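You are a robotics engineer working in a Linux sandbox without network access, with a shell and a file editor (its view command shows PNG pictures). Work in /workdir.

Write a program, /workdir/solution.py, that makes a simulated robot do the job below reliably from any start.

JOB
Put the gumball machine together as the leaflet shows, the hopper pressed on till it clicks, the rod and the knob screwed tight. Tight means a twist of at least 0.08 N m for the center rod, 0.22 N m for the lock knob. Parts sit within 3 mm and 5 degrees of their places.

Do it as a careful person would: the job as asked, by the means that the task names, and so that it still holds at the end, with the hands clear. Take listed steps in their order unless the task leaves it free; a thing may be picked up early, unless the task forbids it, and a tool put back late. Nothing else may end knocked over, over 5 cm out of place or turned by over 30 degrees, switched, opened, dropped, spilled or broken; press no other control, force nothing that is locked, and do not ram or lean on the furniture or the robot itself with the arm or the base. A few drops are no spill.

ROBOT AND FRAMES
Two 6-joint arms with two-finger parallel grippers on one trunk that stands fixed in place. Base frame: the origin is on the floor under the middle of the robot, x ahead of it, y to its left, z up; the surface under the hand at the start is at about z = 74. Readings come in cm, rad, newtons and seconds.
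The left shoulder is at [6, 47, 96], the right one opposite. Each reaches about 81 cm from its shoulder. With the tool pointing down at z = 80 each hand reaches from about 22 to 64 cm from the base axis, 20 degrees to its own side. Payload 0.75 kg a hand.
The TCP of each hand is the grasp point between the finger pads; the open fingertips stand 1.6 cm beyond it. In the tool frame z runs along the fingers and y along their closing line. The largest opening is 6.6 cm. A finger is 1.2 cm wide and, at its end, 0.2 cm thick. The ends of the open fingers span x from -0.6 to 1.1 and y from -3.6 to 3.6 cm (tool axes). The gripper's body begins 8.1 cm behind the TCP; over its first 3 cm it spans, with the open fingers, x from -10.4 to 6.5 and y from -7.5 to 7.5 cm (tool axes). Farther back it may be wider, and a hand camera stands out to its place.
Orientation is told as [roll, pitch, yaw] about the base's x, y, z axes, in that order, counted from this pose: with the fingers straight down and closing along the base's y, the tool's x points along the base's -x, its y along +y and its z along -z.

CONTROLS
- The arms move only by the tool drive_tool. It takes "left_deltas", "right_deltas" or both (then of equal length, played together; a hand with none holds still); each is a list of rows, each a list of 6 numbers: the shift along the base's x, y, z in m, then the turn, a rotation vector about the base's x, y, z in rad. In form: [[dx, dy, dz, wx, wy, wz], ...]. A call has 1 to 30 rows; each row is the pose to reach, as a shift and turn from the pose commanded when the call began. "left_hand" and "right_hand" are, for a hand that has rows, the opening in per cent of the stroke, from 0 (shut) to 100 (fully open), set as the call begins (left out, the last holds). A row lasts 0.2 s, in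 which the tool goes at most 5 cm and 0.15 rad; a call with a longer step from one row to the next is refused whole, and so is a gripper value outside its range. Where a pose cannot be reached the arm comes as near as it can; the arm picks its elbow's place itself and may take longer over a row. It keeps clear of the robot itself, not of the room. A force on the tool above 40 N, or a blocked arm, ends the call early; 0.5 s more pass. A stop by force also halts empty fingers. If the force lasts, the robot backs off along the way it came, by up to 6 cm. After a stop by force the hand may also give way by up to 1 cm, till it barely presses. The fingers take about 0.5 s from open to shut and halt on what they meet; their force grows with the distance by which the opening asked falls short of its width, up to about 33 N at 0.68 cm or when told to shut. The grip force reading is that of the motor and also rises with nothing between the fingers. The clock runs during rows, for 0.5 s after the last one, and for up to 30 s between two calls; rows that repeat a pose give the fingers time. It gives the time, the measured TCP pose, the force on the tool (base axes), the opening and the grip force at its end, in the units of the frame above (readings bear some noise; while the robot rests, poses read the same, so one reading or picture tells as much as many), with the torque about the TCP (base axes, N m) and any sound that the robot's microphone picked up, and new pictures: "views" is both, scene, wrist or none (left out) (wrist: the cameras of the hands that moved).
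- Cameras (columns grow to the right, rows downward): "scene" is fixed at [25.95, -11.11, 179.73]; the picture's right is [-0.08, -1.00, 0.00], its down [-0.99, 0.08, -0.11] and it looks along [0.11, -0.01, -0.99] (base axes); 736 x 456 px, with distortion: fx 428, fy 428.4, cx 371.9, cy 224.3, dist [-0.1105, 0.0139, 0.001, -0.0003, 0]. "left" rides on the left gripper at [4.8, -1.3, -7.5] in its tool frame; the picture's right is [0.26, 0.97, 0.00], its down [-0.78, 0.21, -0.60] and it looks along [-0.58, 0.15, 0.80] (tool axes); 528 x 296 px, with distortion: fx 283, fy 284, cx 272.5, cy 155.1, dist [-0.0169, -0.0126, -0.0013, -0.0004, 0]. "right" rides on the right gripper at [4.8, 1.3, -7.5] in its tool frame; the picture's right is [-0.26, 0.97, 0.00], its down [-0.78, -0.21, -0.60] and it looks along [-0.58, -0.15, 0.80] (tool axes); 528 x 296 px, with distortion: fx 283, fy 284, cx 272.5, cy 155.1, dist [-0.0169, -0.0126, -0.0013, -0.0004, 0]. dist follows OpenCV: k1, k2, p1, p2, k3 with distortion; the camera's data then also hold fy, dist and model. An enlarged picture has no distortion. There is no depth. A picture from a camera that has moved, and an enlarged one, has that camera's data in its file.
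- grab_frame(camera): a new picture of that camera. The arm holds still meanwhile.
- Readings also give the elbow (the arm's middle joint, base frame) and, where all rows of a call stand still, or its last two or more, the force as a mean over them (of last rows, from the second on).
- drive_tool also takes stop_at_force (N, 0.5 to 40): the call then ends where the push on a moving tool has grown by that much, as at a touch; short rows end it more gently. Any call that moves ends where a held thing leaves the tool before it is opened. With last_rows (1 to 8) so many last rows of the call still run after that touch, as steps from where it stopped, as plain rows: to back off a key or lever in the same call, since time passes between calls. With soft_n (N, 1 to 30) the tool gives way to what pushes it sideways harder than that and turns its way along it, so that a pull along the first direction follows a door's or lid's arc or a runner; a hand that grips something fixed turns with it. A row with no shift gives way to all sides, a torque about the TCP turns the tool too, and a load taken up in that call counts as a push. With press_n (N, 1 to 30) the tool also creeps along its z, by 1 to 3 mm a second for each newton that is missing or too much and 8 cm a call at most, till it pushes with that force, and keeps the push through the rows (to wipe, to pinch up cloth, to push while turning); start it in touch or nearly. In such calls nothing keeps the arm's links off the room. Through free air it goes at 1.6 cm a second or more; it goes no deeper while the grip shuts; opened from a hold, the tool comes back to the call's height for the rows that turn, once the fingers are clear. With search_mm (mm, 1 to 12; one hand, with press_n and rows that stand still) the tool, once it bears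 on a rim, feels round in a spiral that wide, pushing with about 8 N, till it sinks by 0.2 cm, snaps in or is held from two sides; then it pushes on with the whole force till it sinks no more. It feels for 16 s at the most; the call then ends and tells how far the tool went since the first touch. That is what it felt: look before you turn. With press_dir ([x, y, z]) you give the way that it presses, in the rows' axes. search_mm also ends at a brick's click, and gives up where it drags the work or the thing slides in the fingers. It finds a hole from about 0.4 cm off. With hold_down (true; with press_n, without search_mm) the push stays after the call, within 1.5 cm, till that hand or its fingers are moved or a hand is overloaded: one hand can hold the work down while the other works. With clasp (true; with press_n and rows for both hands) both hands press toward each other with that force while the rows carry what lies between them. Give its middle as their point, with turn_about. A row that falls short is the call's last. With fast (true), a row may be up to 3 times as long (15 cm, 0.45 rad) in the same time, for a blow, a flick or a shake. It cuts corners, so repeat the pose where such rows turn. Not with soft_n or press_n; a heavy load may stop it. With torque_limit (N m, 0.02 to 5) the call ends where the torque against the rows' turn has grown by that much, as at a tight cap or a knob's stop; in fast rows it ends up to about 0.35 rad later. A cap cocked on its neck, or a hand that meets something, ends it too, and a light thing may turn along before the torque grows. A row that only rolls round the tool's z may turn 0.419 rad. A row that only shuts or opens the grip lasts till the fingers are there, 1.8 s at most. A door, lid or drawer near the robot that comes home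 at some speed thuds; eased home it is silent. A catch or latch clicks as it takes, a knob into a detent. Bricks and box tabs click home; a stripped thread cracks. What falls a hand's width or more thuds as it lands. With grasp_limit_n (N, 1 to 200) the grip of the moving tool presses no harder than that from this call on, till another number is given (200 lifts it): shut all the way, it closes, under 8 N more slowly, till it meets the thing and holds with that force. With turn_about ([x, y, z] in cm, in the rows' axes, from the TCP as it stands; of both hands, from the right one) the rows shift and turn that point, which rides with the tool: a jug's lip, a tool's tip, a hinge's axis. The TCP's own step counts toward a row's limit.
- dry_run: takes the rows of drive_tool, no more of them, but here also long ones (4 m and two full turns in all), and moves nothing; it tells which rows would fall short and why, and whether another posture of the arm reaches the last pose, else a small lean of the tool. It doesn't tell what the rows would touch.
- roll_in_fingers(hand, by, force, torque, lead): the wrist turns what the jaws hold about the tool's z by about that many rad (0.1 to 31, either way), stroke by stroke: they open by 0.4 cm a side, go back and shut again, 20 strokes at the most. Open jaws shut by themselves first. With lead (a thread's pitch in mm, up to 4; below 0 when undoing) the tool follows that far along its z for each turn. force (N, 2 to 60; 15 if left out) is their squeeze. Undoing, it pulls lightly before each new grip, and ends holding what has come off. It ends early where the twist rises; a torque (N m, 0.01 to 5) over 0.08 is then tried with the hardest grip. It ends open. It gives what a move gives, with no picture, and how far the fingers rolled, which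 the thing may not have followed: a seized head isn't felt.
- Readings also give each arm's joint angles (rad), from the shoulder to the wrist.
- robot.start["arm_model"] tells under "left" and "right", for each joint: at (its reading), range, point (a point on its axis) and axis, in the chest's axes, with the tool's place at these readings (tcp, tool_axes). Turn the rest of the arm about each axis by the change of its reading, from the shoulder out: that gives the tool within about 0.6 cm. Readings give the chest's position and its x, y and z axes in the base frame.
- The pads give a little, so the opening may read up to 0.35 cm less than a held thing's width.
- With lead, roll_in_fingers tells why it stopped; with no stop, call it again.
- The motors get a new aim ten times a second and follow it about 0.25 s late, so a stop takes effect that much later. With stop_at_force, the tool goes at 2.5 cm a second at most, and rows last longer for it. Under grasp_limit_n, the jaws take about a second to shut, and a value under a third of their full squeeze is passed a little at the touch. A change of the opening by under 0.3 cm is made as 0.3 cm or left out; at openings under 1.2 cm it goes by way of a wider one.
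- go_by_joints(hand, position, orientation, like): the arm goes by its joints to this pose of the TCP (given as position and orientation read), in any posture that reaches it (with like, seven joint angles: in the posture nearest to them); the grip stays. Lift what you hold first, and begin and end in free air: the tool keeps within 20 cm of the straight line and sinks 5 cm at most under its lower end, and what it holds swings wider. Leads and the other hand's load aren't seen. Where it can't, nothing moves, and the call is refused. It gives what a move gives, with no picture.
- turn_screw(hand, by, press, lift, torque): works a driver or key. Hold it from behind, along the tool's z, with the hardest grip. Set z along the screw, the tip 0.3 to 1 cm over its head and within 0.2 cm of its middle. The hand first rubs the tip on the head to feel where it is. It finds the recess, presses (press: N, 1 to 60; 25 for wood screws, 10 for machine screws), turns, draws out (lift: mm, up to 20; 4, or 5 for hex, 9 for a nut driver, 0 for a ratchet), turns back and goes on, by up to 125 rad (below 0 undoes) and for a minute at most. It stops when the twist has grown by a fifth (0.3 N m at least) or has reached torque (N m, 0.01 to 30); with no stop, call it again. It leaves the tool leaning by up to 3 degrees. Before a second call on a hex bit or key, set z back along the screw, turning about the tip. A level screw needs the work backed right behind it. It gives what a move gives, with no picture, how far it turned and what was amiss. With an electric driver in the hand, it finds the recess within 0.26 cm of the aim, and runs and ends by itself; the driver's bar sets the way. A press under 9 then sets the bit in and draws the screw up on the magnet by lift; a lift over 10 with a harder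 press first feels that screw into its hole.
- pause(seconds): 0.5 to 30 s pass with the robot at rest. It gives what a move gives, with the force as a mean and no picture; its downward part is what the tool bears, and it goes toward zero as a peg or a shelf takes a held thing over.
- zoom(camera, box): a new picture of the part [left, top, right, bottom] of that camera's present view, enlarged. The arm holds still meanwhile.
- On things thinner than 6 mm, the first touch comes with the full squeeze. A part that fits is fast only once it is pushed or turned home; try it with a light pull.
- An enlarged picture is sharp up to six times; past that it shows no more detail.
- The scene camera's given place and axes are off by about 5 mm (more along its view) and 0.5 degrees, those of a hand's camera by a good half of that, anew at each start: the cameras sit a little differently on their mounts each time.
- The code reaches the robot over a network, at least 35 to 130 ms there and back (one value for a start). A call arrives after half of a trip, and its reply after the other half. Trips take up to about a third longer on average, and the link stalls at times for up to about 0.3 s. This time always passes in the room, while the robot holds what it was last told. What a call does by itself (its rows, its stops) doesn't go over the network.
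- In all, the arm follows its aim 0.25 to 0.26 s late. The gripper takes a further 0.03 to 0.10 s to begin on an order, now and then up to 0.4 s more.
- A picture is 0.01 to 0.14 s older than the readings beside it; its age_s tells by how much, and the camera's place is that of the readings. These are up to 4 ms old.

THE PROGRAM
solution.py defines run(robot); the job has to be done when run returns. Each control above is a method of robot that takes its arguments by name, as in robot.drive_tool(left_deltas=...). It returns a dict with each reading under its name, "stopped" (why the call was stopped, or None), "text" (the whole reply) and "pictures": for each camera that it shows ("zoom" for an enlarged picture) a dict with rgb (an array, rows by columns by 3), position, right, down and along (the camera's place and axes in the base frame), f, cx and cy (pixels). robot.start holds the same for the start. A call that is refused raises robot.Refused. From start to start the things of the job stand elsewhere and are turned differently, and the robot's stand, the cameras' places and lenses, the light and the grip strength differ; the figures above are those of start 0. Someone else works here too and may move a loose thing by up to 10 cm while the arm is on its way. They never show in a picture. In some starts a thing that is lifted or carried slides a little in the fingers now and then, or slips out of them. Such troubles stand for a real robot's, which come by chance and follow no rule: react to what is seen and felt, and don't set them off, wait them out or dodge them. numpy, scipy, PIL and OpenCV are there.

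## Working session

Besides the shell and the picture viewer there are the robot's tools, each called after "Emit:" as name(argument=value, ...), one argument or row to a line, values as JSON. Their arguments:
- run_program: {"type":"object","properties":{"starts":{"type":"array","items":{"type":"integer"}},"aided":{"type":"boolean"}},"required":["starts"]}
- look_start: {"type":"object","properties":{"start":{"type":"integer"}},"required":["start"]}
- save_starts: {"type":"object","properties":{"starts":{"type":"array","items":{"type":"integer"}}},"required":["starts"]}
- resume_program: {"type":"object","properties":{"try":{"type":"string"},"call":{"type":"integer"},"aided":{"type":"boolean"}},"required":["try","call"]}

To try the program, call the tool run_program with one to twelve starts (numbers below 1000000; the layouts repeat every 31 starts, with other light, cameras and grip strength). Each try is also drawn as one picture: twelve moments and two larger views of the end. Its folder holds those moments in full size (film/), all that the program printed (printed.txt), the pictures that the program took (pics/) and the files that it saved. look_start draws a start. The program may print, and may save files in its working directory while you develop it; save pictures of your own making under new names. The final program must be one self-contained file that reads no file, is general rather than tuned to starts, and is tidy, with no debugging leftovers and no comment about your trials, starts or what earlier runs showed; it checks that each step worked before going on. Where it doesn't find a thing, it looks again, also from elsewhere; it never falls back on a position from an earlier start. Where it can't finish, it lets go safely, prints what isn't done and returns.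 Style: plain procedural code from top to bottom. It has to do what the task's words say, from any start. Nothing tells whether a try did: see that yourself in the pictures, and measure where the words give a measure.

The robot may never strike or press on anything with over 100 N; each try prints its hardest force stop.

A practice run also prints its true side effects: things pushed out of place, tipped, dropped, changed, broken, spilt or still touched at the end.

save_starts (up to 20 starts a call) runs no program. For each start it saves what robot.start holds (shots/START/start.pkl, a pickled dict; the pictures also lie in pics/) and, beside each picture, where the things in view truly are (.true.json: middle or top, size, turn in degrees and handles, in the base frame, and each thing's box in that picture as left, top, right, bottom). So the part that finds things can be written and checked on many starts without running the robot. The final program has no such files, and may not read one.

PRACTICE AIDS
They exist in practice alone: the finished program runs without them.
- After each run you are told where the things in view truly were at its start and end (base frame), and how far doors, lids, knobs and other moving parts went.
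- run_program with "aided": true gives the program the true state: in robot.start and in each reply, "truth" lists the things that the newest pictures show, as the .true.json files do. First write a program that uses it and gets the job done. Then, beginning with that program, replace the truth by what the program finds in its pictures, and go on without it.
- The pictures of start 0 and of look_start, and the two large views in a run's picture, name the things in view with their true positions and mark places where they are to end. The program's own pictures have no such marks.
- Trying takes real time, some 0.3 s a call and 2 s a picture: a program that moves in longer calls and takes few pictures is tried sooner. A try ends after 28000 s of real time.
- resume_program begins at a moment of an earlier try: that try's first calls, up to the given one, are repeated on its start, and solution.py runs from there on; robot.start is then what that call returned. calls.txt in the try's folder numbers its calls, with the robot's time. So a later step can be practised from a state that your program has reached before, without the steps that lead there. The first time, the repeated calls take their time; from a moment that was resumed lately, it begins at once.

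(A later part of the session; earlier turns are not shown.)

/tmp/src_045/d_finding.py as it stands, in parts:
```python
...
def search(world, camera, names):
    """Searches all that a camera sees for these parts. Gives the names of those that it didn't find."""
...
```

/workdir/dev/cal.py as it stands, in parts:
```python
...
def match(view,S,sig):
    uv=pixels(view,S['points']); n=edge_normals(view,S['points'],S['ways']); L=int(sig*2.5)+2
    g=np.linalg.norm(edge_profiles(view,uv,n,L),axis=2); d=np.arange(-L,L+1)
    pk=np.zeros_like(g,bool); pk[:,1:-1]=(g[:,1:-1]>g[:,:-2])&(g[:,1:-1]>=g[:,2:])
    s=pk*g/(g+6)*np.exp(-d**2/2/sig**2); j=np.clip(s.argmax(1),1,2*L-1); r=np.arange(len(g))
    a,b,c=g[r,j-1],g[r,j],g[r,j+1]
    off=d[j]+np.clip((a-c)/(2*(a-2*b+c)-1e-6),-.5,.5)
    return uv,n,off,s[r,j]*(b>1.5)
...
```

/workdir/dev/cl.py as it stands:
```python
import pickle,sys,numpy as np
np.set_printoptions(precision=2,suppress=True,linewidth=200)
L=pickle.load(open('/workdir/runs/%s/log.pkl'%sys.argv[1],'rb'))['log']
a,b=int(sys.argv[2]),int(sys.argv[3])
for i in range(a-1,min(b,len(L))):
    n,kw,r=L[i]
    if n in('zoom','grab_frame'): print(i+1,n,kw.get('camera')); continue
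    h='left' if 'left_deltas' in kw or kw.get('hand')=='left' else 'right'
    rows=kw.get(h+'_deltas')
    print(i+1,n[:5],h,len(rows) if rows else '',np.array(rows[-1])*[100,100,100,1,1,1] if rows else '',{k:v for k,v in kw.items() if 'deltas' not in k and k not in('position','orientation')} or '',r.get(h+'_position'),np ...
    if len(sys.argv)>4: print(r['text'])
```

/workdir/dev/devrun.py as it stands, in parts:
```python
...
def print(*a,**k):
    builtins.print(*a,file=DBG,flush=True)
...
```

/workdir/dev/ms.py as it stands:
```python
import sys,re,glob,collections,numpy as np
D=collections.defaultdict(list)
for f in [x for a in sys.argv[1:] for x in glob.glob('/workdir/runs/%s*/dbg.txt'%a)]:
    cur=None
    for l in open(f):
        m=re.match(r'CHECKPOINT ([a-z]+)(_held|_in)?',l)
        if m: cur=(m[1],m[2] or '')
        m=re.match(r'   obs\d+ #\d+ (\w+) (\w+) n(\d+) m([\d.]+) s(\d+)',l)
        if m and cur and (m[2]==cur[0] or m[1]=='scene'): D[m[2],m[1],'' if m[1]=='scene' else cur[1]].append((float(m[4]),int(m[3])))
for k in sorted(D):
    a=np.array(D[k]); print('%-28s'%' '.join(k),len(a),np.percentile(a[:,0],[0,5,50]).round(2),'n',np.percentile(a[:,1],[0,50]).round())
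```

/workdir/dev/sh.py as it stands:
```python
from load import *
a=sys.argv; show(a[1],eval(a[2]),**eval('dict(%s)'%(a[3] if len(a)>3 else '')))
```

```bash
cd /workdir; for s in 7 13 21; do echo == $s; n=$(grep -n "slipped out" runs/048_start$s/dbg.txt | head -1 | cut -d: -f1); sed -n "$((n-14)),$((n+45))p" runs/048_start$s/dbg.txt | grep -v "CHECK\|^T \|obs.*scene" | head -30| cut -c1-250; done; grep -n "fetch\|CHECKPOINT.*_in" runs/045_start4/dbg.txt | tail -6
```

```text
== 7
   fetch mechanism 1.0 0
   obs129 #166 right mechanism n375 m0.66 s1 [-1.8  2.3  1.8  0.   0.2  0.1]
   obs130 #167 right mechanism n383 m0.62 s1 [-0.2  0.8  1.5  0.   0.1 -0. ]
   obs131 #169 right mechanism n338 m0.69 s2 [0.5 0.4 1.  0.1 0.  0.1]
   obs132 #173 right mechanism n316 m0.62 s2 [-0.4  0.   0.9  0.1  0.1  0. ]
   pick miss [-0.  -0.1 -0.8 -0.2 -0.1 -0. ]
   width mechanism 2.3
   obs133 #180 right mechanism n278 m0.66 s0 [ 0.1  0.6  0.5  0.7 -0.2  0. ]
   obs134 #180 right mechanism n333 m0.61 s0 [ 0.1  0.6  0.7  2.4  1.1 -0.2]
   obs135 #180 right mechanism n278 m0.66 s0 [ 0.1  0.6  0.5  0.7 -0.2  0. ]
   #181 drive_tool: stopped in row 4 (right hand): the held thing left the tool; the commanded pose is now the measured one
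mechanism: the mechanism slipped out of the fingers; trying again
   lost ['mechanism']
   tried mechanism [ 51.5 -19.   74. ] [0.26 0.18 0.23 0.22 0.19 0.25 0.26 0.17 0.25 0.17 0.17 0.22]
   tried mechanism [ 56.25 -60.    74.  ] [0.23 0.19 0.21 0.26 0.21 0.31 0.3  0.29 0.2  0.36 0.26 0.16]
   tried mechanism [ 68.5 -60.   74. ] [0.29 0.23 0.17 0.22 0.22 0.18 0.34 0.33 0.14 0.22 0.19 0.17]
   tried mechanism [ 22.75 -36.    74.  ] [0.14 0.14 0.2  0.2  0.13 0.13 0.14 0.13 0.2  0.23 0.14 0.12]
   tried mechanism [77.5  4.  74. ] [0.21 0.21 0.24 0.29 0.24 0.25 0.21 0.22 0.22 0.23 0.2  0.19]
   fetch mechanism 0.5 0
   obs148 #196 right mechanism n412 m0.29 s13 [12.6  4.2 -2.1 -0.  -0.3 -1.6]
   obs149 #197 right mechanism n429 m0.24 s1 [ 0.3  1.1 -1.8  0.  -0.1 -0. ]
   #198 drive_tool: stopped in row 6 (right hand): the force on the tool passed its limit at 41 N (the readings are from after the stop); the commanded pose is now the measured one
mechanism: the right hand was stopped on its way; trying again
   fetch mechanism 0.5 0
   obs160 #206 right mechanism n378 m0.31 s1 [ 1.2  0.8 -0.5 -0.   0.   1.2]
   obs161 #207 right mechanism n384 m0.29 s0 [ 0.1  0.2 -0.4 -0.   0.  -0. ]
   #208 drive_tool: stopped in row 6 (right hand): the force on the tool passed its limit at 42 N (the readings are from after the stop); the commanded pose is now the measured one
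mechanism: the right hand was stopped on its way; trying again
== 13
   fetch rod 1.1 0
   obs477 #447 right rod n244 m0.65 s4 [ 0.   4.8 -1.   0.5 -0.6  0.1]
   obs478 #448 right rod n354 m0.64 s1 [ 0.1  0.1 -0.1  0.3 -0.2 -0. ]
   obs479 #450 right rod n373 m0.58 s1 [-0.5 -0.5  0.8  0.1 -0.2 -0. ]
   obs480 #454 right rod n374 m0.65 s1 [ 0.7  0.6 -0.5  0.1  0.  -0.2]
   pick miss [-0.3  0.2 -0.7  0.   0.1 -0. ]
   width rod 1.29
rod: the rod slipped out of the fingers; trying again
   fetch rod 0.3 0
   obs486 #466 right rod n239 m0.38 s11 [-1.8  6.8 -3.5 -6.9 -0.9  1.2]
   obs487 #467 right rod n435 m0.35 s1 [ 0.3 -1.  -1.7  0.2 -0.   0. ]
   obs488 #469 right rod n448 m0.32 s1 [ 0.4 -1.1 -1.5  0.2 -0.   0.1]
   obs489 #473 right rod n409 m0.35 s2 [ 0.2 -0.5 -1.7  0.1  0.1 -0. ]
   pick miss [ 0.1  0.8  0.5 -0.2 -0.1  0.3]
   width rod 0.48
rod: the fingers didn't get the rod; trying again
   fetch rod 0.7 0
   obs495 #483 right rod n309 m0.41 s1 [ 1.4  0.1 -0.2 -0.  -0.1  0.4]
   obs496 #484 right rod n412 m0.40 s1 [-0.2  0.2 -0.4 -0.   0.1  0.5]
   obs497 #486 right rod n433 m0.34 s2 [ 0.2 -1.   0.4  0.  -0.  -0.2]
   obs498 #490 right rod n427 m0.31 s4 [ 0.6  0.8 -0.4 -0.   0.2 -0.4]
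   pick miss [-0.5 -0.  -1.5  0.  -0.  -0.2]
   width rod 0.49
rod: the fingers didn't get the rod; trying again
   fetch rod 0.6 0
   obs504 #503 right rod n304 m0.41 s2 [ 0.   0.3 -1.1 -0.  -0.  -2.1]
   obs505 #504 right rod n407 m0.35 s1 [-0.1  0.2 -0.3 -0.1  0.1 -0.2]
   obs506 #506 right rod n439 m0.33 s1 [-0.5 -0.2  0.4 -0.1  0.   0.2]
   obs507 #510 right rod n431 m0.34 s3 [-0.5 -0.5  0.2  0.1 -0.2  0.2]
   pick miss [ 0.2  0.1 -0.9  0.2  0.1  0.1]
== 21
   relay mechanism 1.0 left [31.   0.5] 0
   obs132 #169 left mechanism n374 m0.60 s3 [ 0.6 -0.   3.1  0.1  0.1  0.3]
   obs133 #170 left mechanism n387 m0.56 s3 [-1.6 -0.3  3.   0.   0.   0. ]
   obs134 #172 left mechanism n394 m0.63 s3 [-1.1 -0.7  2.  -0.  -0.1 -0.1]
   obs135 #177 left mechanism n361 m0.57 s2 [-0.5  0.1  1.9  0.  -0.1 -0. ]
   pick miss [ 0.2  0.5 -0.9 -0.2 -0.1 -0.2]
   width mechanism 2.3
   #180 drive_tool: stopped in row 5 (left hand): the held thing left the tool; the commanded pose is now the measured one
mechanism: the mechanism slipped out of the fingers; trying again
   lost ['mechanism']
   tried mechanism [30.75 18.25 74.  ] [0.65 0.66 0.25 0.2  0.23 0.28 0.33 0.27 0.22 0.21 0.21 0.66]
   relay mechanism 1.0 left [29.75  1.75] 0
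   obs148 #191 left mechanism n378 m0.60 s2 [ 0.6 -0.   2.5  0.   0.1  0.3]
   obs149 #192 left mechanism n382 m0.56 s1 [-1.  -0.3  2.1  0.  -0.  -0. ]
   obs150 #194 left mechanism n348 m0.66 s2 [-0.8 -0.5  1.7 -0.1 -0.1 -0.1]
   obs151 #199 left mechanism n315 m0.59 s2 [-0.6  0.1  1.5  0.  -0.1  0.1]
   pick miss [ 0.4  0.3  0.2  0.1  0.3 -0.3]
   width mechanism 2.3
   obs152 #204 left mechanism n353 m0.58 s0 [-0.1 -0.4  1.4 -0.1 -0.1 -0.4]
   obs153 #204 left mechanism n356 m0.57 s0 [-0.1 -0.4  1.4 -0.1 -0.1 -0.5]
   obs154 #204 left mechanism n353 m0.58 s0 [-0.1 -0.4  1.4 -0.1 -0.1 -0.4]
   obs155 #206 left mechanism n345 m0.60 s0 [-0.1  0.2  0.3  0.  -0.1  0.2]
   obs156 #206 left mechanism n345 m0.58 s0 [-0.1  0.1  0.3  1.   0.5  0.1]
   obs157 #206 left mechanism n345 m0.60 s0 [-0.1  0.2  0.3  0.  -0.1  0.2]
   fetch mechanism 0.8 0
   obs168 #218 right mechanism n380 m0.61 s3 [-0.2  0.5  3.6  0.1 -0.1 -0.2]
   obs169 #219 right mechanism n383 m0.59 s3 [ 0.3 -1.8  3.4  0.1  0.1  0. ]
   obs170 #221 right mechanism n380 m0.64 s4 [ 0.5 -1.5  1.9  0.2  0.1  0. ]
   obs171 #225 right mechanism n363 m0.66 s2 [ 0.4 -0.7  1.7  0.   0.1  0. ]
   pick miss [ 0.5  0.2  0.6  0.  -0.   0.1]
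1035:CHECKPOINT ring_in 666
1063:   fetch lid 0.1 0
1110:   fetch lid 0.1 0
1264:CHECKPOINT lid_in 759
1293:   fetch knob 2.1 36
1531:CHECKPOINT knob_in 862
```

```bash
cd /workdir; python3 - <<'E'
import re,glob,collections
for part in ('wheel','rod','lid','knob','plate','ring','globe','cup'):
    print(part)
    k=0
    for f in sorted(glob.glob('runs/048*/dbg.txt')):
        cur=[]
        for l in open(f):
            m=re.match(r'    low ([\d.]+) ([-\d.]+) \[ *([-\d.]+) +([-\d.]+) +([-\d.]+) *\] \[.*, ([-\d.]+)\]',l)
            if m: cur.append((float(m[5]),float(m[2]),float(m[6])))
            elif 'lowered' in l:
                if l.split()[1]==part and k<(9 if part in('rod','knob','lid') else 3):
                    k+=1; print('  ',f[9:16],'free max %.1f |'%max([c[2] for c in cur if c[0]>3] or [0]),' '.join('%.1f/%.2f/%.0f'%c for c in cur if c[0]<3.1),re.search('foot [\d.]+',l)[0])
                cur=[]
E
```

```text
wheel
   start0/ free max 1.9 | 0.5/0.28/4 -0.9/0.49/6 -1.5/0.78/10 foot 9.6
   start11 free max 1.6 | 2.8/0.20/1 0.2/0.29/6 -0.2/0.60/12 foot 9.6
   start13 free max 3.4 | 1.6/0.07/2 -0.2/0.24/4 -2.3/0.38/6 -2.5/0.71/13 foot 9.6
rod
   start0/ free max 0.7 | 2.6/0.02/1 1.1/0.07/6 -0.0/0.16/7 -1.8/0.18/7 -2.5/0.32/7 -3.3/0.44/7 foot 12.9
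   start11 free max 1.6 | 2.0/-0.04/1 0.4/-0.00/3 0.3/0.19/5 -0.1/0.35/5 foot 12.9
   start16 free max 1.2 | 1.4/-0.09/1 1.2/0.09/6 0.8/0.25/7 -0.9/0.28/8 -1.4/0.43/7 foot 12.9
   start2/ free max 0.8 | 1.2/-0.09/2 0.2/0.01/6 -0.5/0.14/6 -1.2/0.27/6 -2.1/0.39/6 foot 12.9
   start21 free max 0.7 | 2.2/-0.03/1 0.5/-0.00/5 -0.5/0.10/6 -1.0/0.25/6 -1.5/0.40/6 foot 12.9
   start26 free max 1.0 | 1.9/0.01/1 0.4/0.06/7 0.0/0.22/6 -1.2/0.30/7 -2.4/0.38/7 foot 12.9
   start3/ free max 0.9 | 3.0/0.03/1 0.8/0.01/3 -0.0/0.13/7 -1.0/0.23/6 -1.1/0.42/6 foot 12.9
   start30 free max 4.0 |  foot 13.2
   start30 free max 3.0 | 2.0/0.10/5 1.7/0.27/6 0.8/0.38/7 foot 12.9
lid
   start0/ free max 1.1 | 2.0/0.43/1 0.2/0.60/3 foot 19.1
   start11 free max 0.6 | 1.5/0.85/0 foot 19.3
   start16 free max 0.9 | 0.6/0.07/0 -0.4/0.32/7 -1.9/0.52/12 -2.0/0.86/19 foot 19.0
   start2/ free max 0.7 | 1.4/0.51/0 -0.0/0.72/3 foot 19.2
   start21 free max 0.8 | 1.7/0.84/1 foot 19.5
   start26 free max 1.2 | 0.6/0.13/1 -0.4/0.38/11 -0.6/0.72/17 foot 19.0
   start3/ free max 0.5 | 2.3/0.77/1 foot 19.3
   start30 free max 0.9 | 1.3/0.06/1 -0.6/0.23/5 -1.9/0.45/8 -2.4/0.76/17 foot 19.0
   start4/ free max 0.8 | 0.9/0.75/1 foot 19.4
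knob
   start0/ free max 0.7 | 1.8/-0.08/1 0.5/-0.01/3 -0.7/0.07/7 -1.0/0.24/7 -4.1/0.13/6 -4.3/0.31/5 -6.1/0.33/6 foot 22.7
   start0/ free max 5.1 |  foot 23.2
   start0/ free max 3.7 | 1.8/0.08/3 -0.4/0.06/4 -1.4/0.16/6 -2.5/0.25/6 -2.9/0.41/6 foot 22.7
   start11 free max 1.1 | 2.9/-0.02/1 0.9/-0.02/1 0.1/0.10/5 -0.7/0.22/5 -2.4/0.26/6 -3.8/0.32/6 -4.6/0.44/6 foot 22.7
   start11 free max 0.9 | 2.6/-0.12/0 1.7/-0.01/1 -0.0/0.02/4 -0.9/0.13/6 -2.0/0.22/6 -3.6/0.27/6 -4.5/0.38/6 foot 22.7
   start16 free max 0.9 | 0.7/-0.11/1 0.6/0.08/6 -0.0/0.22/6 -2.0/0.22/7 -3.8/0.24/7 -5.3/0.29/6 -5.8/0.44/6 foot 22.7
   start2/ free max 0.9 | 0.7/-0.06/3 0.5/0.13/4 -0.4/0.24/6 -3.1/0.17/5 -3.4/0.34/5 foot 22.7
   start21 free max 0.9 | 0.5/-0.12/3 0.2/0.05/6 -1.5/0.08/6 -1.7/0.26/14 -5.4/0.09/5 -5.7/0.26/6 -8.0/0.23/6 foot 22.7
   start26 free max 1.2 | 2.5/0.00/1 0.3/-0.02/3 -1.0/0.06/7 -1.3/0.23/10 -3.1/0.25/9 -3.8/0.38/6 foot 22.7
plate
   start0/ free max 1.6 | 2.7/-0.07/1 0.9/0.10/8 0.9/0.45/14 0.8/0.80/18 foot 10.5
   start11 free max 1.3 | 2.5/-0.02/1 0.3/0.11/6 0.2/0.45/15 0.1/0.79/18 foot 10.5
   start13 free max 5.2 | 0.4/0.08/4 0.3/0.42/8 0.1/0.75/13 foot 10.5
ring
   start0/ free max 1.3 | 0.5/-0.01/1 0.1/0.30/5 -0.1/0.63/16 foot 18.5
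   start11 free max 1.3 | 0.7/-0.02/1 -0.4/0.22/9 -0.6/0.56/16 foot 18.5
   start16 free max 1.3 | 3.0/-0.06/1 0.6/0.04/3 0.4/0.37/15 0.3/0.71/19 foot 18.5
globe
   start0/ free max 0.7 | 1.5/0.09/1 -0.2/0.27/8 -0.3/0.60/16 foot 9.6
   start11 free max 0.6 | -0.2/-0.17/0 -0.5/0.15/5 -0.4/0.51/14 -0.7/0.85/17 foot 9.6
   start16 free max 0.6 | 1.9/0.05/0 -0.1/0.19/4 -0.2/0.53/14 -0.2/0.87/22 foot 9.6
cup
   start0/ free max 1.7 | 2.8/0.01/1 0.4/0.12/5 0.3/0.46/9 0.3/0.81/11 foot 4.2
   start11 free max 1.1 | 0.5/0.08/3 0.6/0.44/8 -0.3/0.71/11 foot 4.2
   start13 free max 0.8 | 1.8/0.05/1 0.3/0.25/5 0.1/0.58/12 foot 4.2<stdin>:12: SyntaxWarning: invalid escape sequence '\d'
```

```bash
cd /workdir; grep -l "slipped out\|left the tool" runs/*/dbg.txt; dev/py dev/cl.py 048_start7 178 182 | cut -c1-220; dev/py dev/cl.py 048_start21 178 181| cut -c1-220;  n=$(grep -n "rod slipped" runs/048_start13/dbg.txt | cut -d: -f1); dev/py dev/cl.py 048_start13 456 460| cut -c1-220; grep -B3 "slipped out" runs/045_start5/dbg.txt | cut -c1-200; dev/py - <<'E'
import pickle
for r,a,n in (('048_start7',181,'mechanism'),('048_start7',186,'mechanism'),('048_start7',196,'mechanism'),('048_start13',464,'rod')):
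    L=pickle.load(open('/workdir/runs/%s/log.pkl'%r,'rb'))['log']
    for i in range(a-1,a+3):
        t=L[i][2].get('truth') or []
        t=t if isinstance(t,list) else t['things']
        x=[x for x in t if n in x['name']]
        if x: print(r,i+1,x[0]); break
E
```

```text
runs/017_start8/dbg.txt
runs/026_start8/dbg.txt
runs/041_start8/dbg.txt
runs/045_start1/dbg.txt
runs/045_start5/dbg.txt
runs/045_start8/dbg.txt
runs/048_start13/dbg.txt
runs/048_start21/dbg.txt
runs/048_start7/dbg.txt
178 drive right 6 [0. 0. 0. 0. 0. 0.] {'grasp_limit_n': 200, 'right_hand': 0.0} [51.01, -17.37, 78.96] [0.58 0.85 0.   1.14 0.02 1.15 1.55] [-0. -1.  5.]  
179 drive right 6 [ 0.46  0.29  5.91  0.02 -0.03  0.  ]  [50.78, -17.59, 82.0] [0.58 0.81 0.   1.11 0.02 1.24 1.55] [-1. -0. -4.]  
180 zoom right
181 drive right 15 [-18.24  14.87   5.66  -0.03  -0.01   0.96]  [48.79, -16.1, 90.79] [0.62 0.68 0.   1.06 0.02 1.42 1.5 ] [-1. -0. -1.]  stopped in row 4 (right hand): the held thing left the tool; the commanded pose is
182 go_by right   {'hand': 'right'} [48.77, -16.05, 90.79] [0.62 0.68 0.   1.06 0.02 1.42 1.5 ] [4. 3. 1.]  
178 drive left 8 [ 0.04  0.05 -0.32  0.   -0.   -0.  ]  [31.67, 19.43, 78.61] [ 0.84  0.43  0.    1.97 -0.04  0.77  0.75] [-0.  0.  1.]  
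179 drive left 6 [0. 0. 0. 0. 0. 0.] {'grasp_limit_n': 200, 'left_hand': 0.0} [31.64, 19.44, 78.57] [ 0.84  0.43  0.    1.97 -0.04  0.77  0.75] [-1.  2.  5.]  
180 drive left 6 [ 0.57 -0.56  5.4  -0.02 -0.03  0.  ]  [31.61, 19.42, 82.23] [ 0.84  0.35  0.    1.94 -0.04  0.89  0.75] [-1.  1. -2.]  stopped in row 5 (left hand): the held thing left the tool; the commanded pose is n
181 go_by left   {'hand': 'left'} [31.57, 19.52, 82.24] [ 0.84  0.35  0.    1.94 -0.04  0.89  0.75] [-1.  1. -2.]  
456 drive right 8 [ 0.05 -0.11  0.03  0.    0.   -0.  ]  [53.41, -27.5, 80.35] [ 0.39  0.74  0.    1.31 -0.    1.09 -0.73] [0. 0. 1.]  
457 drive right 8 [ 0.02  0.04  0.11 -0.   -0.    0.  ]  [53.4, -27.47, 80.39] [ 0.39  0.74  0.    1.31 -0.    1.09 -0.73] [ 0. -0.  1.]  
458 drive right 8 [ 0.03  0.02  0.09 -0.   -0.    0.  ]  [53.43, -27.4, 80.5] [ 0.39  0.74  0.    1.31 -0.01  1.09 -0.73] [-3.  0.  1.]  
459 drive right 6 [0. 0. 0. 0. 0. 0.] {'grasp_limit_n': 200, 'right_hand': 0.0} [53.41, -27.44, 80.49] [ 0.39  0.74  0.    1.31 -0.01  1.1  -0.73] [-2. -1.  2.]  
460 drive right 6 [ 0.48  0.17  5.87  0.01 -0.03 -0.  ]  [53.35, -27.54, 83.85] [ 0.39  0.69  0.    1.27 -0.01  1.19 -0.73] [ 0.  0. -3.]  
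T 938.3
CHECKPOINT plate_held 567
   #568 drive_tool: stopped in row 5 (right hand): the held thing left the tool; the commanded pose is now the measured one
plate: the plate slipped out of the fingers; trying again
048_start7 181 {'name': 'coin mechanism', 'centre': [52.2, -17.4, 75.9], 'size': [5.6, 3.7, 4.5], 'yaw': 161.0, 'tilt': 45, 'foot_top_z': [73.0, 78.9]}
048_start7 186 {'name': 'coin mechanism', 'centre': [52.2, -17.4, 75.9], 'size': [5.6, 3.7, 4.5], 'yaw': 161.0, 'tilt': 45, 'foot_top_z': [73.0, 78.9]}
048_start7 196 {'name': 'coin mechanism', 'centre': [52.2, -17.4, 75.9], 'size': [5.6, 3.7, 4.5], 'yaw': 161.0, 'tilt': 45, 'foot_top_z': [73.0, 78.9]}
048_start13 464 {'name': 'center rod', 'centre': [53.3, -27.5, 79.9], 'size': [1.6, 1.6, 11.0], 'yaw': 93.0, 'tilt': 0, 'foot_top_z': [74.4, 85.4]}
```

```bash
cd /workdir; for r in 017_start8 026_start8 041_start8 045_start1 045_start5 045_start8; do echo == $r; grep "slipped out\|left the tool" runs/$r/dbg.txt | cut -c1-140; for n in $(grep "left the tool" runs/$r/dbg.txt | grep -o "#[0-9]*" | tr -d '#'); do dev/py dev/cl.py $r $((n-3)) $n 2>/dev/null| cut -c1-150; done; done; grep -h SLID runs/048*/dbg.txt
```

```text
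== 017_start8
   #100 drive_tool: heard: thud | stopped in row 5 (right hand): the held thing left the tool; the commanded pose is now the measured one
97 zoom left
98 zoom right
99 pause right   {'seconds': 0.5} [46.23, -16.72, 94.1] [0.62 0.55 0.   1.17 0.05 1.43 0.17] [-1. -1. -1.]  
100 drive right 5 [-0.01 -0.1  -0.6  -0.    0.   -0.01]  [46.41, -16.9, 93.55] [0.62 0.56 0.   1.18 0.05 1.41 0.17] [-1. -0.  1.] thud stopped in row 
== 026_start8
   #147 drive_tool: stopped in row 10 (right hand): the held thing left the tool; the commanded pose is now the measured one
   #148 drive_tool: stopped in row 11 (right hand): the held thing left the tool; the commanded pose is now the measured one
   #161 drive_tool: stopped in row 9 (right hand): the held thing left the tool; the commanded pose is now the measured one
   #162 drive_tool: stopped in row 11 (right hand): the held thing left the tool; the commanded pose is now the measured one
   #176 drive_tool: stopped in row 6 (right hand): the held thing left the tool; the commanded pose is now the measured one
144 drive right 12 [0. 0. 0. 0. 0. 0.] {'grasp_limit_n': 2, 'right_hand': 0.0} [46.97, -16.65, 92.32] [ 0.62  0.59  0.    1.15  0.04  1.41 -2.26] [1. 
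145 drive right 11 [ 0.   -0.   -0.05 -0.02  0.04 -1.05]  [47.16, -17.23, 92.08] [ 0.61  0.59  0.    1.16  0.04  1.41 -1.23] [-1. -3.  3.]  
146 drive right 11 [-0.   -0.   -0.05 -0.02  0.04 -1.05]  [47.03, -16.97, 91.73] [ 0.61  0.59  0.    1.17  0.04  1.39 -0.18] [ 0. -1.  2.] pop 
147 drive right 11 [-0.    0.   -0.05 -0.02  0.04 -1.05]  [46.78, -16.5, 91.49] [0.63 0.59 0.   1.18 0.04 1.38 0.88] [2. 2. 2.]  stopped in row 10 (ri
145 drive right 11 [ 0.   -0.   -0.05 -0.02  0.04 -1.05]  [47.16, -17.23, 92.08] [ 0.61  0.59  0.    1.16  0.04  1.41 -1.23] [-1. -3.  3.]  
146 drive right 11 [-0.   -0.   -0.05 -0.02  0.04 -1.05]  [47.03, -16.97, 91.73] [ 0.61  0.59  0.    1.17  0.04  1.39 -0.18] [ 0. -1.  2.] pop 
147 drive right 11 [-0.    0.   -0.05 -0.02  0.04 -1.05]  [46.78, -16.5, 91.49] [0.63 0.59 0.   1.18 0.04 1.38 0.88] [2. 2. 2.]  stopped in row 10 (ri
148 drive right 11 [ 0.    0.   -0.05  0.    0.06 -1.05]  [46.74, -16.22, 91.32] [0.62 0.59 0.   1.19 0.06 1.36 1.91] [2. 2. 1.]  stopped in row 11 (r
158 drive right 12 [0. 0. 0. 0. 0. 0.] {'grasp_limit_n': 2, 'right_hand': 0.0} [47.13, -16.55, 91.71] [ 0.63  0.62  0.    1.14  0.03  1.42 -2.19] [-2.
159 drive right 11 [-0.   -0.   -0.05 -0.03 -0.   -1.05]  [47.25, -16.57, 91.47] [ 0.63  0.61  0.    1.15  0.01  1.4  -1.14] [3. 3. 2.]  
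160 drive right 11 [ 0.   -0.   -0.05 -0.03 -0.   -1.05]  [47.12, -16.83, 91.52] [ 0.63  0.62  0.    1.14  0.    1.42 -0.09] [-4. -2.  0.]  
161 drive right 11 [ 0.    0.   -0.05 -0.03 -0.   -1.05]  [46.88, -16.52, 91.59] [0.64 0.62 0.   1.13 0.01 1.43 0.85] [ 2.  2. -1.]  stopped in row 9 
159 drive right 11 [-0.   -0.   -0.05 -0.03 -0.   -1.05]  [47.25, -16.57, 91.47] [ 0.63  0.61  0.    1.15  0.01  1.4  -1.14] [3. 3. 2.]  
160 drive right 11 [ 0.   -0.   -0.05 -0.03 -0.   -1.05]  [47.12, -16.83, 91.52] [ 0.63  0.62  0.    1.14  0.    1.42 -0.09] [-4. -2.  0.]  
161 drive right 11 [ 0.    0.   -0.05 -0.03 -0.   -1.05]  [46.88, -16.52, 91.59] [0.64 0.62 0.   1.13 0.01 1.43 0.85] [ 2.  2. -1.]  stopped in row 9 
162 drive right 11 [ 0.    0.   -0.05 -0.02 -0.02 -1.05]  [46.92, -16.31, 91.48] [ 0.65  0.62  0.    1.14 -0.    1.42  1.9 ] [2. 2. 0.]  stopped in ro
173 drive right 8 [-0.04  0.03  0.03 -0.   -0.    0.  ]  [47.18, -16.52, 92.26] [ 0.62  0.61  0.    1.13  0.04  1.43 -2.19] [ 0. -0.  0.]  
174 drive right 12 [0. 0. 0. 0. 0. 0.] {'grasp_limit_n': 2, 'right_hand': 0.0} [47.09, -16.54, 91.82] [ 0.62  0.61  0.    1.13  0.04  1.42 -2.19] [ 2.
175 drive right 11 [ 0.   -0.   -0.05 -0.05  0.03 -1.05]  [47.05, -16.4, 92.29] [ 0.62  0.62  0.    1.11  0.04  1.44 -1.15] [-1. -0.  1.]  
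176 drive right 11 [ 0.    0.   -0.05 -0.05  0.03 -1.05]  [47.07, -16.45, 92.07] [ 0.62  0.63  0.    1.1   0.04  1.45 -0.47] [-3. -1.  0.]  stopped in
== 041_start8
   #1538 drive_tool: stopped in row 1 (right hand): the held thing left the tool; the commanded pose is now the measured one
1535 pause right   {'seconds': 0.5} [43.62, -25.71, 98.87] [0.5  0.26 0.   1.47 0.04 1.41 0.35] [-5. -2. -3.]  
1536 pause right   {'seconds': 0.5} [43.63, -25.7, 98.88] [0.5  0.26 0.   1.47 0.04 1.41 0.35] [-4. -2. -1.]  
1537 pause right   {'seconds': 0.5} [43.65, -25.7, 98.89] [0.5  0.26 0.   1.47 0.04 1.41 0.35] [-3. -2. -1.]  
1538 drive right 3 [-0.01 -0.01 -0.   -0.    0.   -0.07] {'grasp_limit_n': 200, 'right_hand': 0.0} [43.65, -25.7, 98.89] [0.5  0.26 0.   1.46 0.04 1.4
== 045_start1
   #925 drive_tool: stopped in row 8 (right hand): the held thing left the tool; the commanded pose is now the measured one
lid: the lid slipped out of the fingers; trying again
922 zoom right
923 zoom left
924 drive left 21 [-10.51  57.59   3.41   0.34   0.57   1.85]  [30.52, 58.55, 106.36] [-0.43 -0.32  0.    1.89 -0.01  1.53 -0.02] [-0. -1. -2.]  
925 drive right 9 [ 0.02 -0.05  4.67 -0.    0.01  0.  ]  [44.35, -18.04, 106.75] [0.64 0.39 0.   1.01 0.02 1.67 0.31] [2. 1. 2.]  stopped in row 8 (ri
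== 045_start5
   #568 drive_tool: stopped in row 5 (right hand): the held thing left the tool; the commanded pose is now the measured one
plate: the plate slipped out of the fingers; trying again
565 drive right 6 [0. 0. 0. 0. 0. 0.] {'grasp_limit_n': 200, 'right_hand': 0.0} [43.45, 7.18, 76.26] [ 1.03  1.23  0.    0.52 -0.24  1.09  0.6 ] [1. 3
566 drive right 6 [ 0.14  0.26  5.77  0.02 -0.01 -0.  ]  [43.39, 7.05, 79.61] [ 1.03  1.21  0.    0.46 -0.23  1.2   0.58] [ 1.  1. -2.]  
567 zoom right
568 drive right 18 [ -2.53 -18.73   8.74  -0.07   0.01   0.65]  [42.88, 5.63, 92.61] [ 1.02  1.04  0.    0.36 -0.2   1.45  0.5 ] [-3. -5. -1.]  stoppe
== 045_start8
globe: the globe slipped out of the fingers; trying again
   #758 drive_tool: stopped in row 1 (right hand): the held thing left the tool; the commanded pose is now the measured one
755 drive right 9 [-0.41 -0.58 -0.12 -0.02 -0.14  0.09]  [44.26, -23.47, 97.78] [ 0.41  0.03  0.    1.95  0.54  0.68 -0.7 ] [1. 0. 0.]  
756 drive right 8 [-0.03 -0.07 -0.02 -0.    0.   -0.  ]  [44.26, -23.59, 97.85] [ 0.41  0.03  0.    1.95  0.53  0.68 -0.69] [1. 1. 0.]  
757 drive right 8 [-0.02  0.02 -0.05 -0.   -0.    0.  ]  [44.2, -23.64, 97.83] [ 0.41  0.02  0.    1.96  0.54  0.67 -0.7 ] [0. 0. 0.]  
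758 drive left 22 [-13.66  52.69  15.12   0.42   0.56   1.82]  [44.05, 1.84, 90.29] [ 0.71  0.69  0.    1.18  0.6   1.02 -1.12] [-1.  1.  0.]  stopped
   SLID hopper right 0.2 0.61 [ 0.1 -0.1 -4.6  0.1  0.2  1. ]
   SLID wheel right 0.21 0.28 [-1.8 -1.1  2.7 -0.5  0.4 -5.9]
   SLID rod right 0.58 0.66 [-1.5 -0.4  4.4 -0.3  0.3 -0.2]
   SLID knob right 0.25 0.4 [ 0.5  0.  -3.2 -0.6  0.1 -0. ]
   SLID knob right 0.02 0.44 [ 0.7  0.8 -7.9 -0.6  0.1  0.4]
   SLID wheel right 0.58 0.72 [-0.3  0.1  0.5  0.1 -0.  -8.5]
   SLID knob right 0.1 0.28 [-0.3 -0.2  5.5 -0.5  0.4  0.3]
   SLID hopper right 0.39 0.49 [-0.1 -0.1  1.7  9.2 -4.   2. ]
   SLID rod right 0.52 0.63 [ 0.  -0.1 -0.9 -0.9  2.5 -3.2]
   SLID hopper right 0.23 0.5 [ 0.   0.6 -6.1 -1.1  1.9  2.1]
   SLID knob right 0.05 0.18 [ 0.1 -0.5  5.7  0.2 -0.2  0.1]
   SLID lid right 0.31 0.74 [-0.1 -0.1 -4.9 -0.  -0.1 -1.6]
   SLID knob right 0.22 0.38 [-0.2 -0.3  5.6  0.  -0.2  0.3]
   SLID rod right 0.6 0.68 [-0.3 -0.1 -0.1 -0.3  1.6 -1.7]
```

```bash
cd /workdir; n=$(grep -n "knob isn't where" runs/048_start0/dbg.txt | head -1 | cut -d: -f1); sed -n "$((n-8)),$((n+75))p" runs/048_start0/dbg.txt | grep "knob\|relay\|fetch" | cut -c1-150; echo; n=$(grep -n "stopped on its way" runs/048_start2/dbg.txt | head -1 | cut -d: -f1); sed -n "$((n-8)),$((n+1))p" runs/048_start2/dbg.txt | cut -c1-250;  n=$(grep -n "globe isn't" runs/048_start4/dbg.txt | head -1 | cut -d: -f1); sed -n "$((n-4)),$((n+20))p" runs/048_start4/dbg.txt | grep "globe"| cut -c1-250
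```

```text
   obs601 #552 scene knob none
   obs602 #553 scene knob n75 m0.68 s0 [ 1.1 -0.  -2.8 -0.   0.   0.2]
   relay knob 8.8 right [33.5   6.75] 36
   obs604 #556 right knob n86 m0.60 s1 [ 2.9  0.5  0.2  0.  -0.  -0.2]
   obs605 #557 right knob n197 m0.48 s1 [-0.2 -0.   0.2 -0.  -0.   1.7]
   obs606 #559 right knob n222 m0.21 s1 [-1.3  0.2  0.6  0.   0.   0.3]
rod: the knob isn't where it was; trying again
   obs610 #563 scene knob none
   obs611 #564 scene knob n76 m0.68 s3 [-2.  -0.4 -1.9 -0.   0.  -0.1]
   relay knob 9.0 right [33.5   6.75] 36
   obs613 #567 right knob n97 m0.57 s0 [-0.1  0.3  0.1  0.   0.   0.5]
   obs614 #568 right knob n204 m0.45 s1 [-0.2 -0.   0.2  0.  -0.   0.8]
   obs615 #570 right knob n216 m0.24 s1 [-1.8 -0.1  0.8  0.  -0.   0.4]
rod: the knob isn't where it was; trying again
   obs619 #574 scene knob none
   obs620 #575 scene knob n75 m0.69 s3 [-2.3 -0.5 -1.3 -0.   0.   0.1]
   relay knob 9.0 right [33.5   6.75] 36
   obs622 #578 right knob n90 m0.60 s0 [0.3 0.2 0.2 0.  0.  0.3]
   obs623 #579 right knob n206 m0.44 s1 [-0.4 -0.   0.4  0.  -0.   0.3]
   obs624 #581 right knob n194 m0.22 s2 [-2.4 -0.2  1.4  0.  -0.   0.5]
rod: the knob isn't where it was; trying again
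   obs628 #585 scene knob none
   obs629 #586 scene knob n69 m0.69 s4 [-2.9 -0.8 -1.  -0.   0.  -0. ]
   relay knob 9.1 right [33.5   6.75] 36
   obs631 #589 right knob n98 m0.62 s0 [-0.7 -0.2  0.4  0.   0.   0.3]
   obs632 #590 right knob n206 m0.47 s1 [-0.7 -0.1  0.6  0.  -0.   0.3]
   obs633 #592 right knob n221 m0.23 s2 [-2.3 -0.2  0.9  0.  -0.   0.5]
rod: the knob isn't where it was; trying again
   obs637 #596 scene knob none
   obs638 #597 scene knob n69 m0.70 s4 [-2.7 -0.6 -1.4 -0.   0.  -0.1]
   relay knob 9.1 right [33.5   6.75] 36
   obs640 #600 right knob n93 m0.60 s0 [-0.4  0.1  0.3  0.   0.   0.4]
   obs641 #601 right knob n217 m0.43 s1 [-0.7 -0.1  0.6  0.   0.   0.4]
   obs642 #603 right knob n201 m0.26 s3 [-2.9 -0.7  1.6 -0.  -0.   0.6]
   obs643 #607 right knob n218 m0.38 s1 [ 0.   0.1  0.6 -0.   0.   0. ]
   width knob 2.65
   obs644 #613 right knob n156 m0.38 s0 [-0.4 -0.3  0.1  0.1  0.3 -0.1]
   obs645 #613 right knob n146 m0.41 s0 [-0.4 -0.3  0.2  0.6  0.7 -0.5]
   obs646 #613 right knob n156 m0.38 s0 [-0.4 -0.3  0.1  0.1  0.3 -0.1]
   obs647 #615 right knob n150 m0.50 s0 [-0.5 -0.2  0.3  0.   0.1 -0.1]
   obs648 #615 right knob n159 m0.46 s0 [-0.5 -0.2  0.3  0.4  0.2 -0.2]
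   obs649 #615 right knob n150 m0.50 s0 [-0.5 -0.2  0.3  0.   0.1 -0.1]
   obs653 #623 scene knob n15 m0.86 s1 [-2.5  2.  -0.7  0.   0.   0.1]
   fetch rod 0.4 0

   pick miss [ 0.6  0.3  0.4  0.1 -0.2  0.1]
   width hopper 0.93
   obs192 #244 right hopper n414 m0.46 s0 [-0.3 -1.1  0.6  0.8 -0.4 -0.3]
   obs193 #244 right hopper n451 m0.47 s0 [-0.1 -0.2  0.2  1.4 -0.6  0.4]
   obs194 #244 right hopper n414 m0.46 s0 [-0.3 -1.1  0.6  0.8 -0.4 -0.3]
T 390.9
CHECKPOINT hopper_held 244
   #245 drive_tool: stopped in row 5 (right hand): the arm was blocked; the commanded pose is now the measured one
hopper: the right hand was stopped on its way; trying again
T 393.9
   fetch globe 0.2 0
   obs718 #664 right globe n651 m0.45 s1 [ 0.5  0.4 -1.3  0.1  0.1  0.5]
   obs719 #665 right globe n805 m0.48 s2 [ 0.2 -0.3 -0.8  0.1  0.1  0. ]
   obs720 #667 right globe n706 m0.15 s1 [ 0.5  0.3 -0.3 -0.   0.   0.1]
globe: the globe isn't where it was; trying again
CHECKPOINT globe2 667
   obs726 #671 scene globe n500 m0.23 s1 [-1.7 -0.3  0.6  0.   0.   0. ]
   obs727 #672 scene globe n1006 m0.20 s0 [-0.2  0.3  1.4 -0.   0.  -0.1]
   lost ['globe']
   tried globe [ 60.25 -29.    74.  ] [0.47]
   obs728 #674 scene globe n755 m0.48 s0 [-1.6  0.4  5.2 -0.   0.   0.1]
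   fetch globe 0.3 0
   obs729 #676 right globe n642 m0.49 s1 [ 0.4 -0.1 -1.   0.1  0.1 -0.4]
   obs730 #677 right globe n814 m0.49 s1 [ 0.  -0.1 -0.3  0.1  0.1 -0.1]
   obs731 #679 right globe n692 m0.53 s1 [ 0.2  0.4 -0.5  0.1 -0.  -0.2]
   obs732 #684 right globe n576 m0.52 s1 [ 0.2  0.2 -0.1  0.1  0.1 -0.1]
   width globe 0.34
   obs733 #688 right globe n489 m0.46 s1 [-0.3 -1.4  0.4 -2.2 -0.7 -0.2]
```

```bash
cd /workdir; dev/py dev/sh.py 048_start0 "[605,606,643,644,647,642]" "gamma=.8"; dev/py dev/cl.py 048_start2 242 246 | cut -c1-250; dev/py dev/cl.py 048_start2 245 245 v | grep -v "^left\|truth" | cut -c1-200 | head -16; python3 dev/ms.py 048
```

```text
242 drive right 6 [0. 0. 0. 0. 0. 0.] {'grasp_limit_n': 200, 'right_hand': 0.0} [43.1, 12.71, 77.91] [ 0.98  1.16  0.    0.7   0.22  0.66 -0.29] [-3. -3.  4.]  
243 drive right 6 [-0.11 -0.13  5.24  0.01  0.   -0.  ]  [42.75, 12.11, 79.5] [ 0.98  1.12  0.    0.72  0.2   0.73 -0.27] [ 3.  5. -4.]  
244 zoom right
245 drive right 16 [-14.43 -23.27  33.71   0.03  -0.01  -0.17]  [40.08, 7.79, 78.63] [ 0.98  0.95  0.    1.04  0.2   0.67 -0.25] [-3. -3. -2.]  stopped in row 5 (right hand): the arm was blocked; the commanded pose is now the measured one
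246 go_by right   {'hand': 'right'} [39.93, 7.71, 77.92] [ 0.98  0.96  0.    1.04  0.21  0.67 -0.26] [ 3.  6. -4.]  
245 drive right 16 [-14.43 -23.27  33.71   0.03  -0.01  -0.17]  [40.08, 7.79, 78.63] [ 0.98  0.95  0.    1.04  0.2   0.67 -0.25] [-3. -3. -2.]  stopped in row 5 (right hand): the arm was blocked; the 
clock: 393.0
right_position: [40.08, 7.79, 78.63]
right_orientation: [0.074, -0.494, 1.081]
right_ft_force: [-2.8, -3.4, -1.9]
right_moment: [0.02, -0.02, 0.0]
right_gripper_width: 0.93
right_gripper_force: 32.9
right_joint angles: [0.976, 0.953, 0.0, 1.044, 0.199, 0.672, -0.25]
right_elbow: [21.59, -23.9, 108.5]
right joints allow a turn about the tool's z of: [3.316, -2.793]
chest position: [-0.01, -0.0, 96.01]
chest axes: [[1.0, -0.0001, -0.0001], [0.0001, 1.0, 0.0], [0.0001, 0.0, 1.0]]
stops so far: 1
stopped in row 5 (right hand): the arm was blocked; the commanded pose is now the measured one
base scene                   192 [0.46 0.52 0.66] n [ 29. 127.]
cup left                     60 [0.41 0.44 0.57] n [201. 300.]
cup left _held               66 [0.25 0.28 0.42] n [ 49. 159.]
cup left _in                 36 [0.27 0.3  0.39] n [ 79. 154.]
cup right                    132 [0.37 0.43 0.55] n [196. 399.]
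cup right _held              204 [0.24 0.28 0.4 ] n [330. 431.]
cup right _in                12 [0.28 0.32 0.45] n [404. 462.]
cup scene                    28 [0.51 0.57 0.66] n [ 78. 114.]
globe left _held             47 [0.25 0.34 0.43] n [ 16. 279.]
globe left _in               30 [0.33 0.43 0.53] n [100. 408.]
globe right                  73 [0.15 0.38 0.48] n [318. 600.]
globe right _held            159 [0.12 0.27 0.41] n [224. 532.]
globe right _in              10 [0.36 0.38 0.46] n [334. 438.]
globe scene                  139 [0.2  0.45 0.49] n [472. 500.]
hopper left                  30 [0.6  0.6  0.62] n [347. 424.]
hopper left _held            76 [0.28 0.44 0.56] n [187. 320.]
hopper left _in              44 [0.53 0.54 0.57] n [306. 366.]
hopper right                 90 [0.18 0.46 0.6 ] n [157. 421.]
hopper right _held           228 [0.2  0.46 0.58] n [270. 360.]
hopper right _in             22 [0.53 0.54 0.62] n [295. 345.]
hopper scene                 74 [0.22 0.69 0.75] n [129. 208.]
knob left                    65 [0.01 0.02 0.4 ] n [ 17. 122.]
knob left _held              67 [0.   0.18 0.54] n [15. 60.]
knob left _in                40 [0.17 0.25 0.4 ] n [20. 65.]
knob right                   106 [0.   0.02 0.45] n [ 91. 149.]
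knob right _held             207 [0.02 0.28 0.39] n [102. 126.]
knob right _in               20 [0.22 0.24 0.34] n [120. 128.]
knob scene                   168 [0.58 0.61 0.7 ] n [15. 75.]
lid left _held               57 [0.49 0.57 0.71] n [120. 278.]
lid left _in                 30 [0.56 0.56 0.64] n [313. 342.]
lid right                    70 [0.62 0.64 0.69] n [211. 246.]
lid right _held              171 [0.31 0.61 0.69] n [165. 228.]
lid right _in                10 [0.66 0.66 0.7 ] n [187. 233.]
lid scene                    157 [0.73 0.75 0.83] n [ 54. 113.]
mechanism left               84 [0.44 0.57 0.64] n [248. 326.]
mechanism left _held         66 [0.51 0.55 0.62] n [ 54. 266.]
mechanism left _in           33 [0.59 0.61 0.65] n [ 99. 238.]
mechanism right              103 [0.24 0.29 0.63] n [278. 340.]
mechanism right _held        198 [0.46 0.51 0.58] n [246. 319.]
mechanism right _in          11 [0.57 0.57 0.61] n [309. 327.]
mechanism scene              60 [0.09 0.22 0.6 ] n [ 64. 107.]
plate left                   80 [0.5  0.52 0.57] n [257. 344.]
plate left _held             60 [0.33 0.38 0.56] n [ 37. 220.]
plate left _in               33 [0.46 0.46 0.66] n [100. 167.]
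plate right                  77 [0.23 0.44 0.56] n [211. 342.]
plate right _held            180 [0.36 0.4  0.51] n [123. 287.]
plate right _in              11 [0.41 0.42 0.47] n [199. 265.]
plate scene                  105 [0.5  0.55 0.59] n [58. 96.]
ring left _held              51 [0.47 0.5  0.59] n [ 67. 257.]
ring left _in                30 [0.47 0.48 0.53] n [273. 368.]
ring right                   70 [0.45 0.48 0.6 ] n [ 84. 248.]
ring right _held             153 [0.43 0.45 0.52] n [ 63. 118.]
ring right _in               10 [0.49 0.51 0.58] n [104. 168.]
ring scene                   147 [0.66 0.7  0.81] n [ 95. 152.]
rod left _held               60 [0.66 0.7  0.82] n [ 68. 212.]
rod left _in                 40 [0.7  0.73 0.8 ] n [140. 202.]
rod right                    90 [0.3  0.33 0.63] n [182. 358.]
rod right _held              180 [0.38 0.57 0.64] n [184. 240.]
rod right _in                20 [0.56 0.66 0.71] n [195. 274.]
wheel left                   30 [0.42 0.54 0.71] n [353. 538.]
wheel left _held             60 [0.21 0.33 0.64] n [ 22. 221.]
wheel left _in               33 [0.4  0.45 0.58] n [ 56. 146.]
wheel right                  77 [0.32 0.39 0.67] n [349. 534.]
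wheel right _held            183 [0.21 0.28 0.55] n [139. 407.]
wheel right _in              11 [0.35 0.36 0.48] n [294. 423.]
wheel scene                  86 [0.78 0.81 0.87] n [100. 156.]
```

View /tmp/a.png

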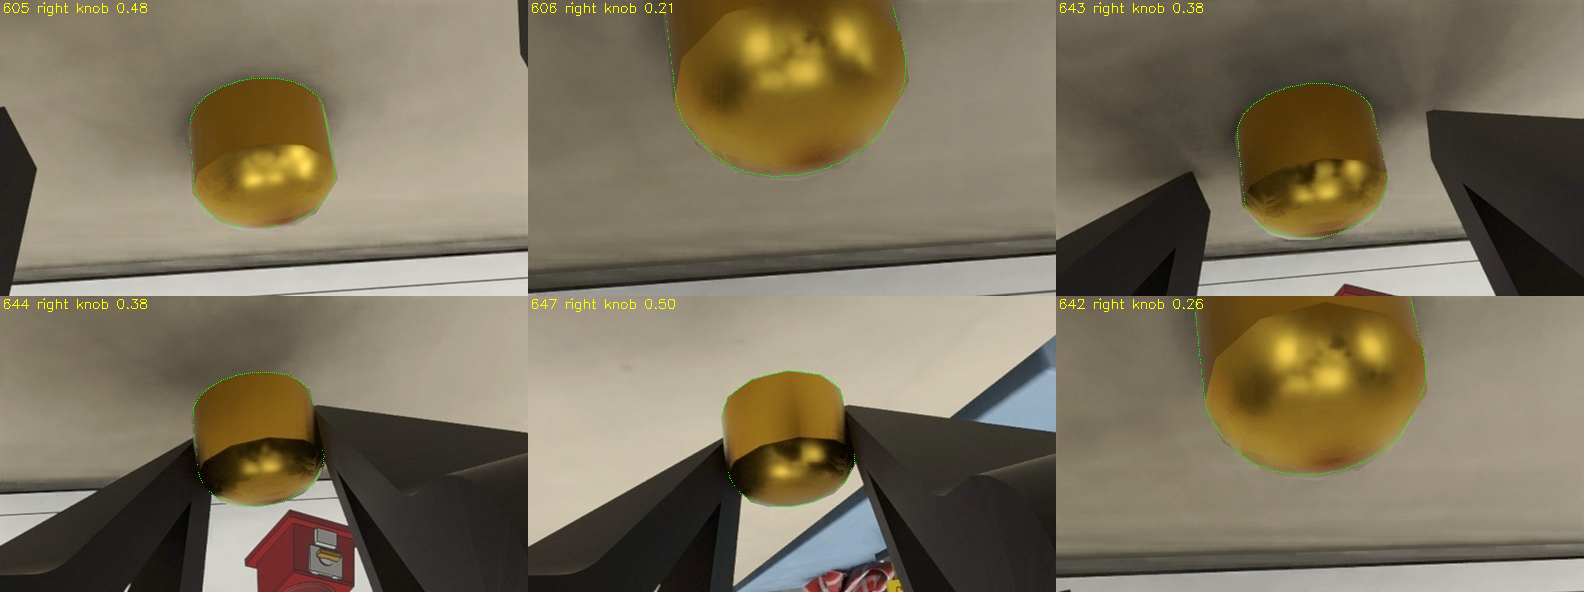

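```bash
cd /workdir; dev/py - <<'E'
import pickle,numpy as np
np.set_printoptions(precision=2,suppress=True,linewidth=200)
L=pickle.load(open('/workdir/runs/048_start2/log.pkl','rb'))['log']
print(np.array(L[244][1]['right_deltas'])[:8]*[100,100,100,1,1,1])
for i in (241,242,244,247,248,249):
    t=L[i][2].get('truth') or []
    t=t if isinstance(t,list) else t['things']
    print(i+1,[(x['name'],x['centre'],x['tilt']) for x in t if 'hopper' in x['name']])
E
dev/py dev/cl.py 048_start2 246 256 | cut -c1-200
```

```text
[[  0.06   0.02   2.64   0.01  -0.    -0.  ]
 [ -1.27  -2.05   4.69   0.01   0.01  -0.02]
 [ -2.34  -4.08   7.26   0.    -0.    -0.03]
 [ -3.52  -6.03   9.85   0.01  -0.    -0.04]
 [ -4.8   -8.08  12.33  -0.     0.    -0.05]
 [ -5.98 -10.02  14.92   0.     0.    -0.06]
 [ -7.16 -11.96  17.51   0.     0.    -0.08]
 [ -8.35 -13.9   20.1    0.01   0.    -0.09]]
242 [('hopper', [43.0, 12.6, 76.5], 0)]
243 [('hopper', [42.6, 12.0, 78.1], 1)]
245 [('hopper', [40.0, 7.6, 77.5], 3)]
248 [('hopper', [42.9, 13.0, 80.9], 11)]
249 [('hopper', [42.9, 13.0, 80.9], 11)]
250 [('hopper', [42.3, 11.1, 77.3], 1)]
246 go_by right   {'hand': 'right'} [39.93, 7.71, 77.92] [ 0.98  0.96  0.    1.04  0.21  0.67 -0.26] [ 3.  6. -4.]  
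247 drive right 5 [-0.17  0.24  2.    0.01 -0.    0.  ]  [39.84, 7.9, 79.6] [ 0.98  0.94  0.    1.04  0.2   0.69 -0.24] [ 1.  0. -4.]  
248 drive right 8 [ 2.8   4.68 -0.3   0.09 -0.07  0.04] {'grasp_limit_n': 200} [43.0, 13.13, 82.17] [ 0.98  1.11  0.    0.66  0.21  0.76 -0.28] [-4. -6. -0.]  
249 zoom right
250 drive right 9 [-0.42 -1.82 -3.99 -0.17  0.07 -0.04]  [42.36, 11.41, 78.51] [ 0.99  1.23  0.    0.48  0.1   0.98 -0.16] [-1. -2. -1.]  
251 drive right 8 [-0.39 -0.02 -0.54 -0.01  0.01  0.01]  [41.87, 11.41, 77.96] [ 0.99  1.23  0.    0.48  0.11  0.98 -0.16] [ 1.  2. -1.]  
252 drive right 10 [-0.06 -0.14 -0.65 -0.01  0.01  0.  ]  [41.84, 11.35, 77.64] [ 0.99  1.23  0.    0.5   0.11  0.97 -0.16] [1. 1. 7.]  
253 drive right 4 [0. 0. 0. 0. 0. 0.] {'grasp_limit_n': 200, 'right_hand': 30.757575757575765} [41.83, 11.28, 77.36] [ 0.99  1.23  0.    0.51  0.11  0.96 -0.16] [1. 2. 5.]  
254 drive right 7 [-0.05  0.01  7.62  0.03 -0.01 -0.  ]  [41.73, 11.01, 82.0] [ 0.99  1.18  0.    0.46  0.1   1.09 -0.15] [ 2.  2. -2.]  
255 drive right 22 [-11.23 -65.12  20.62  -0.17   0.43  -1.42]  [30.69, -53.26, 106.44] [-0.27 -0.39  0.    1.95  0.03  1.51  0.07] [-2.  0. -1.]  
256 drive right 4 [-0.63 -4.08  0.13  0.    0.02 -0.09]  [30.17, -57.37, 106.55] [-0.43 -0.34  0.    1.91  0.03  1.54  0.  ] [-2.  1. -1.]  
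```

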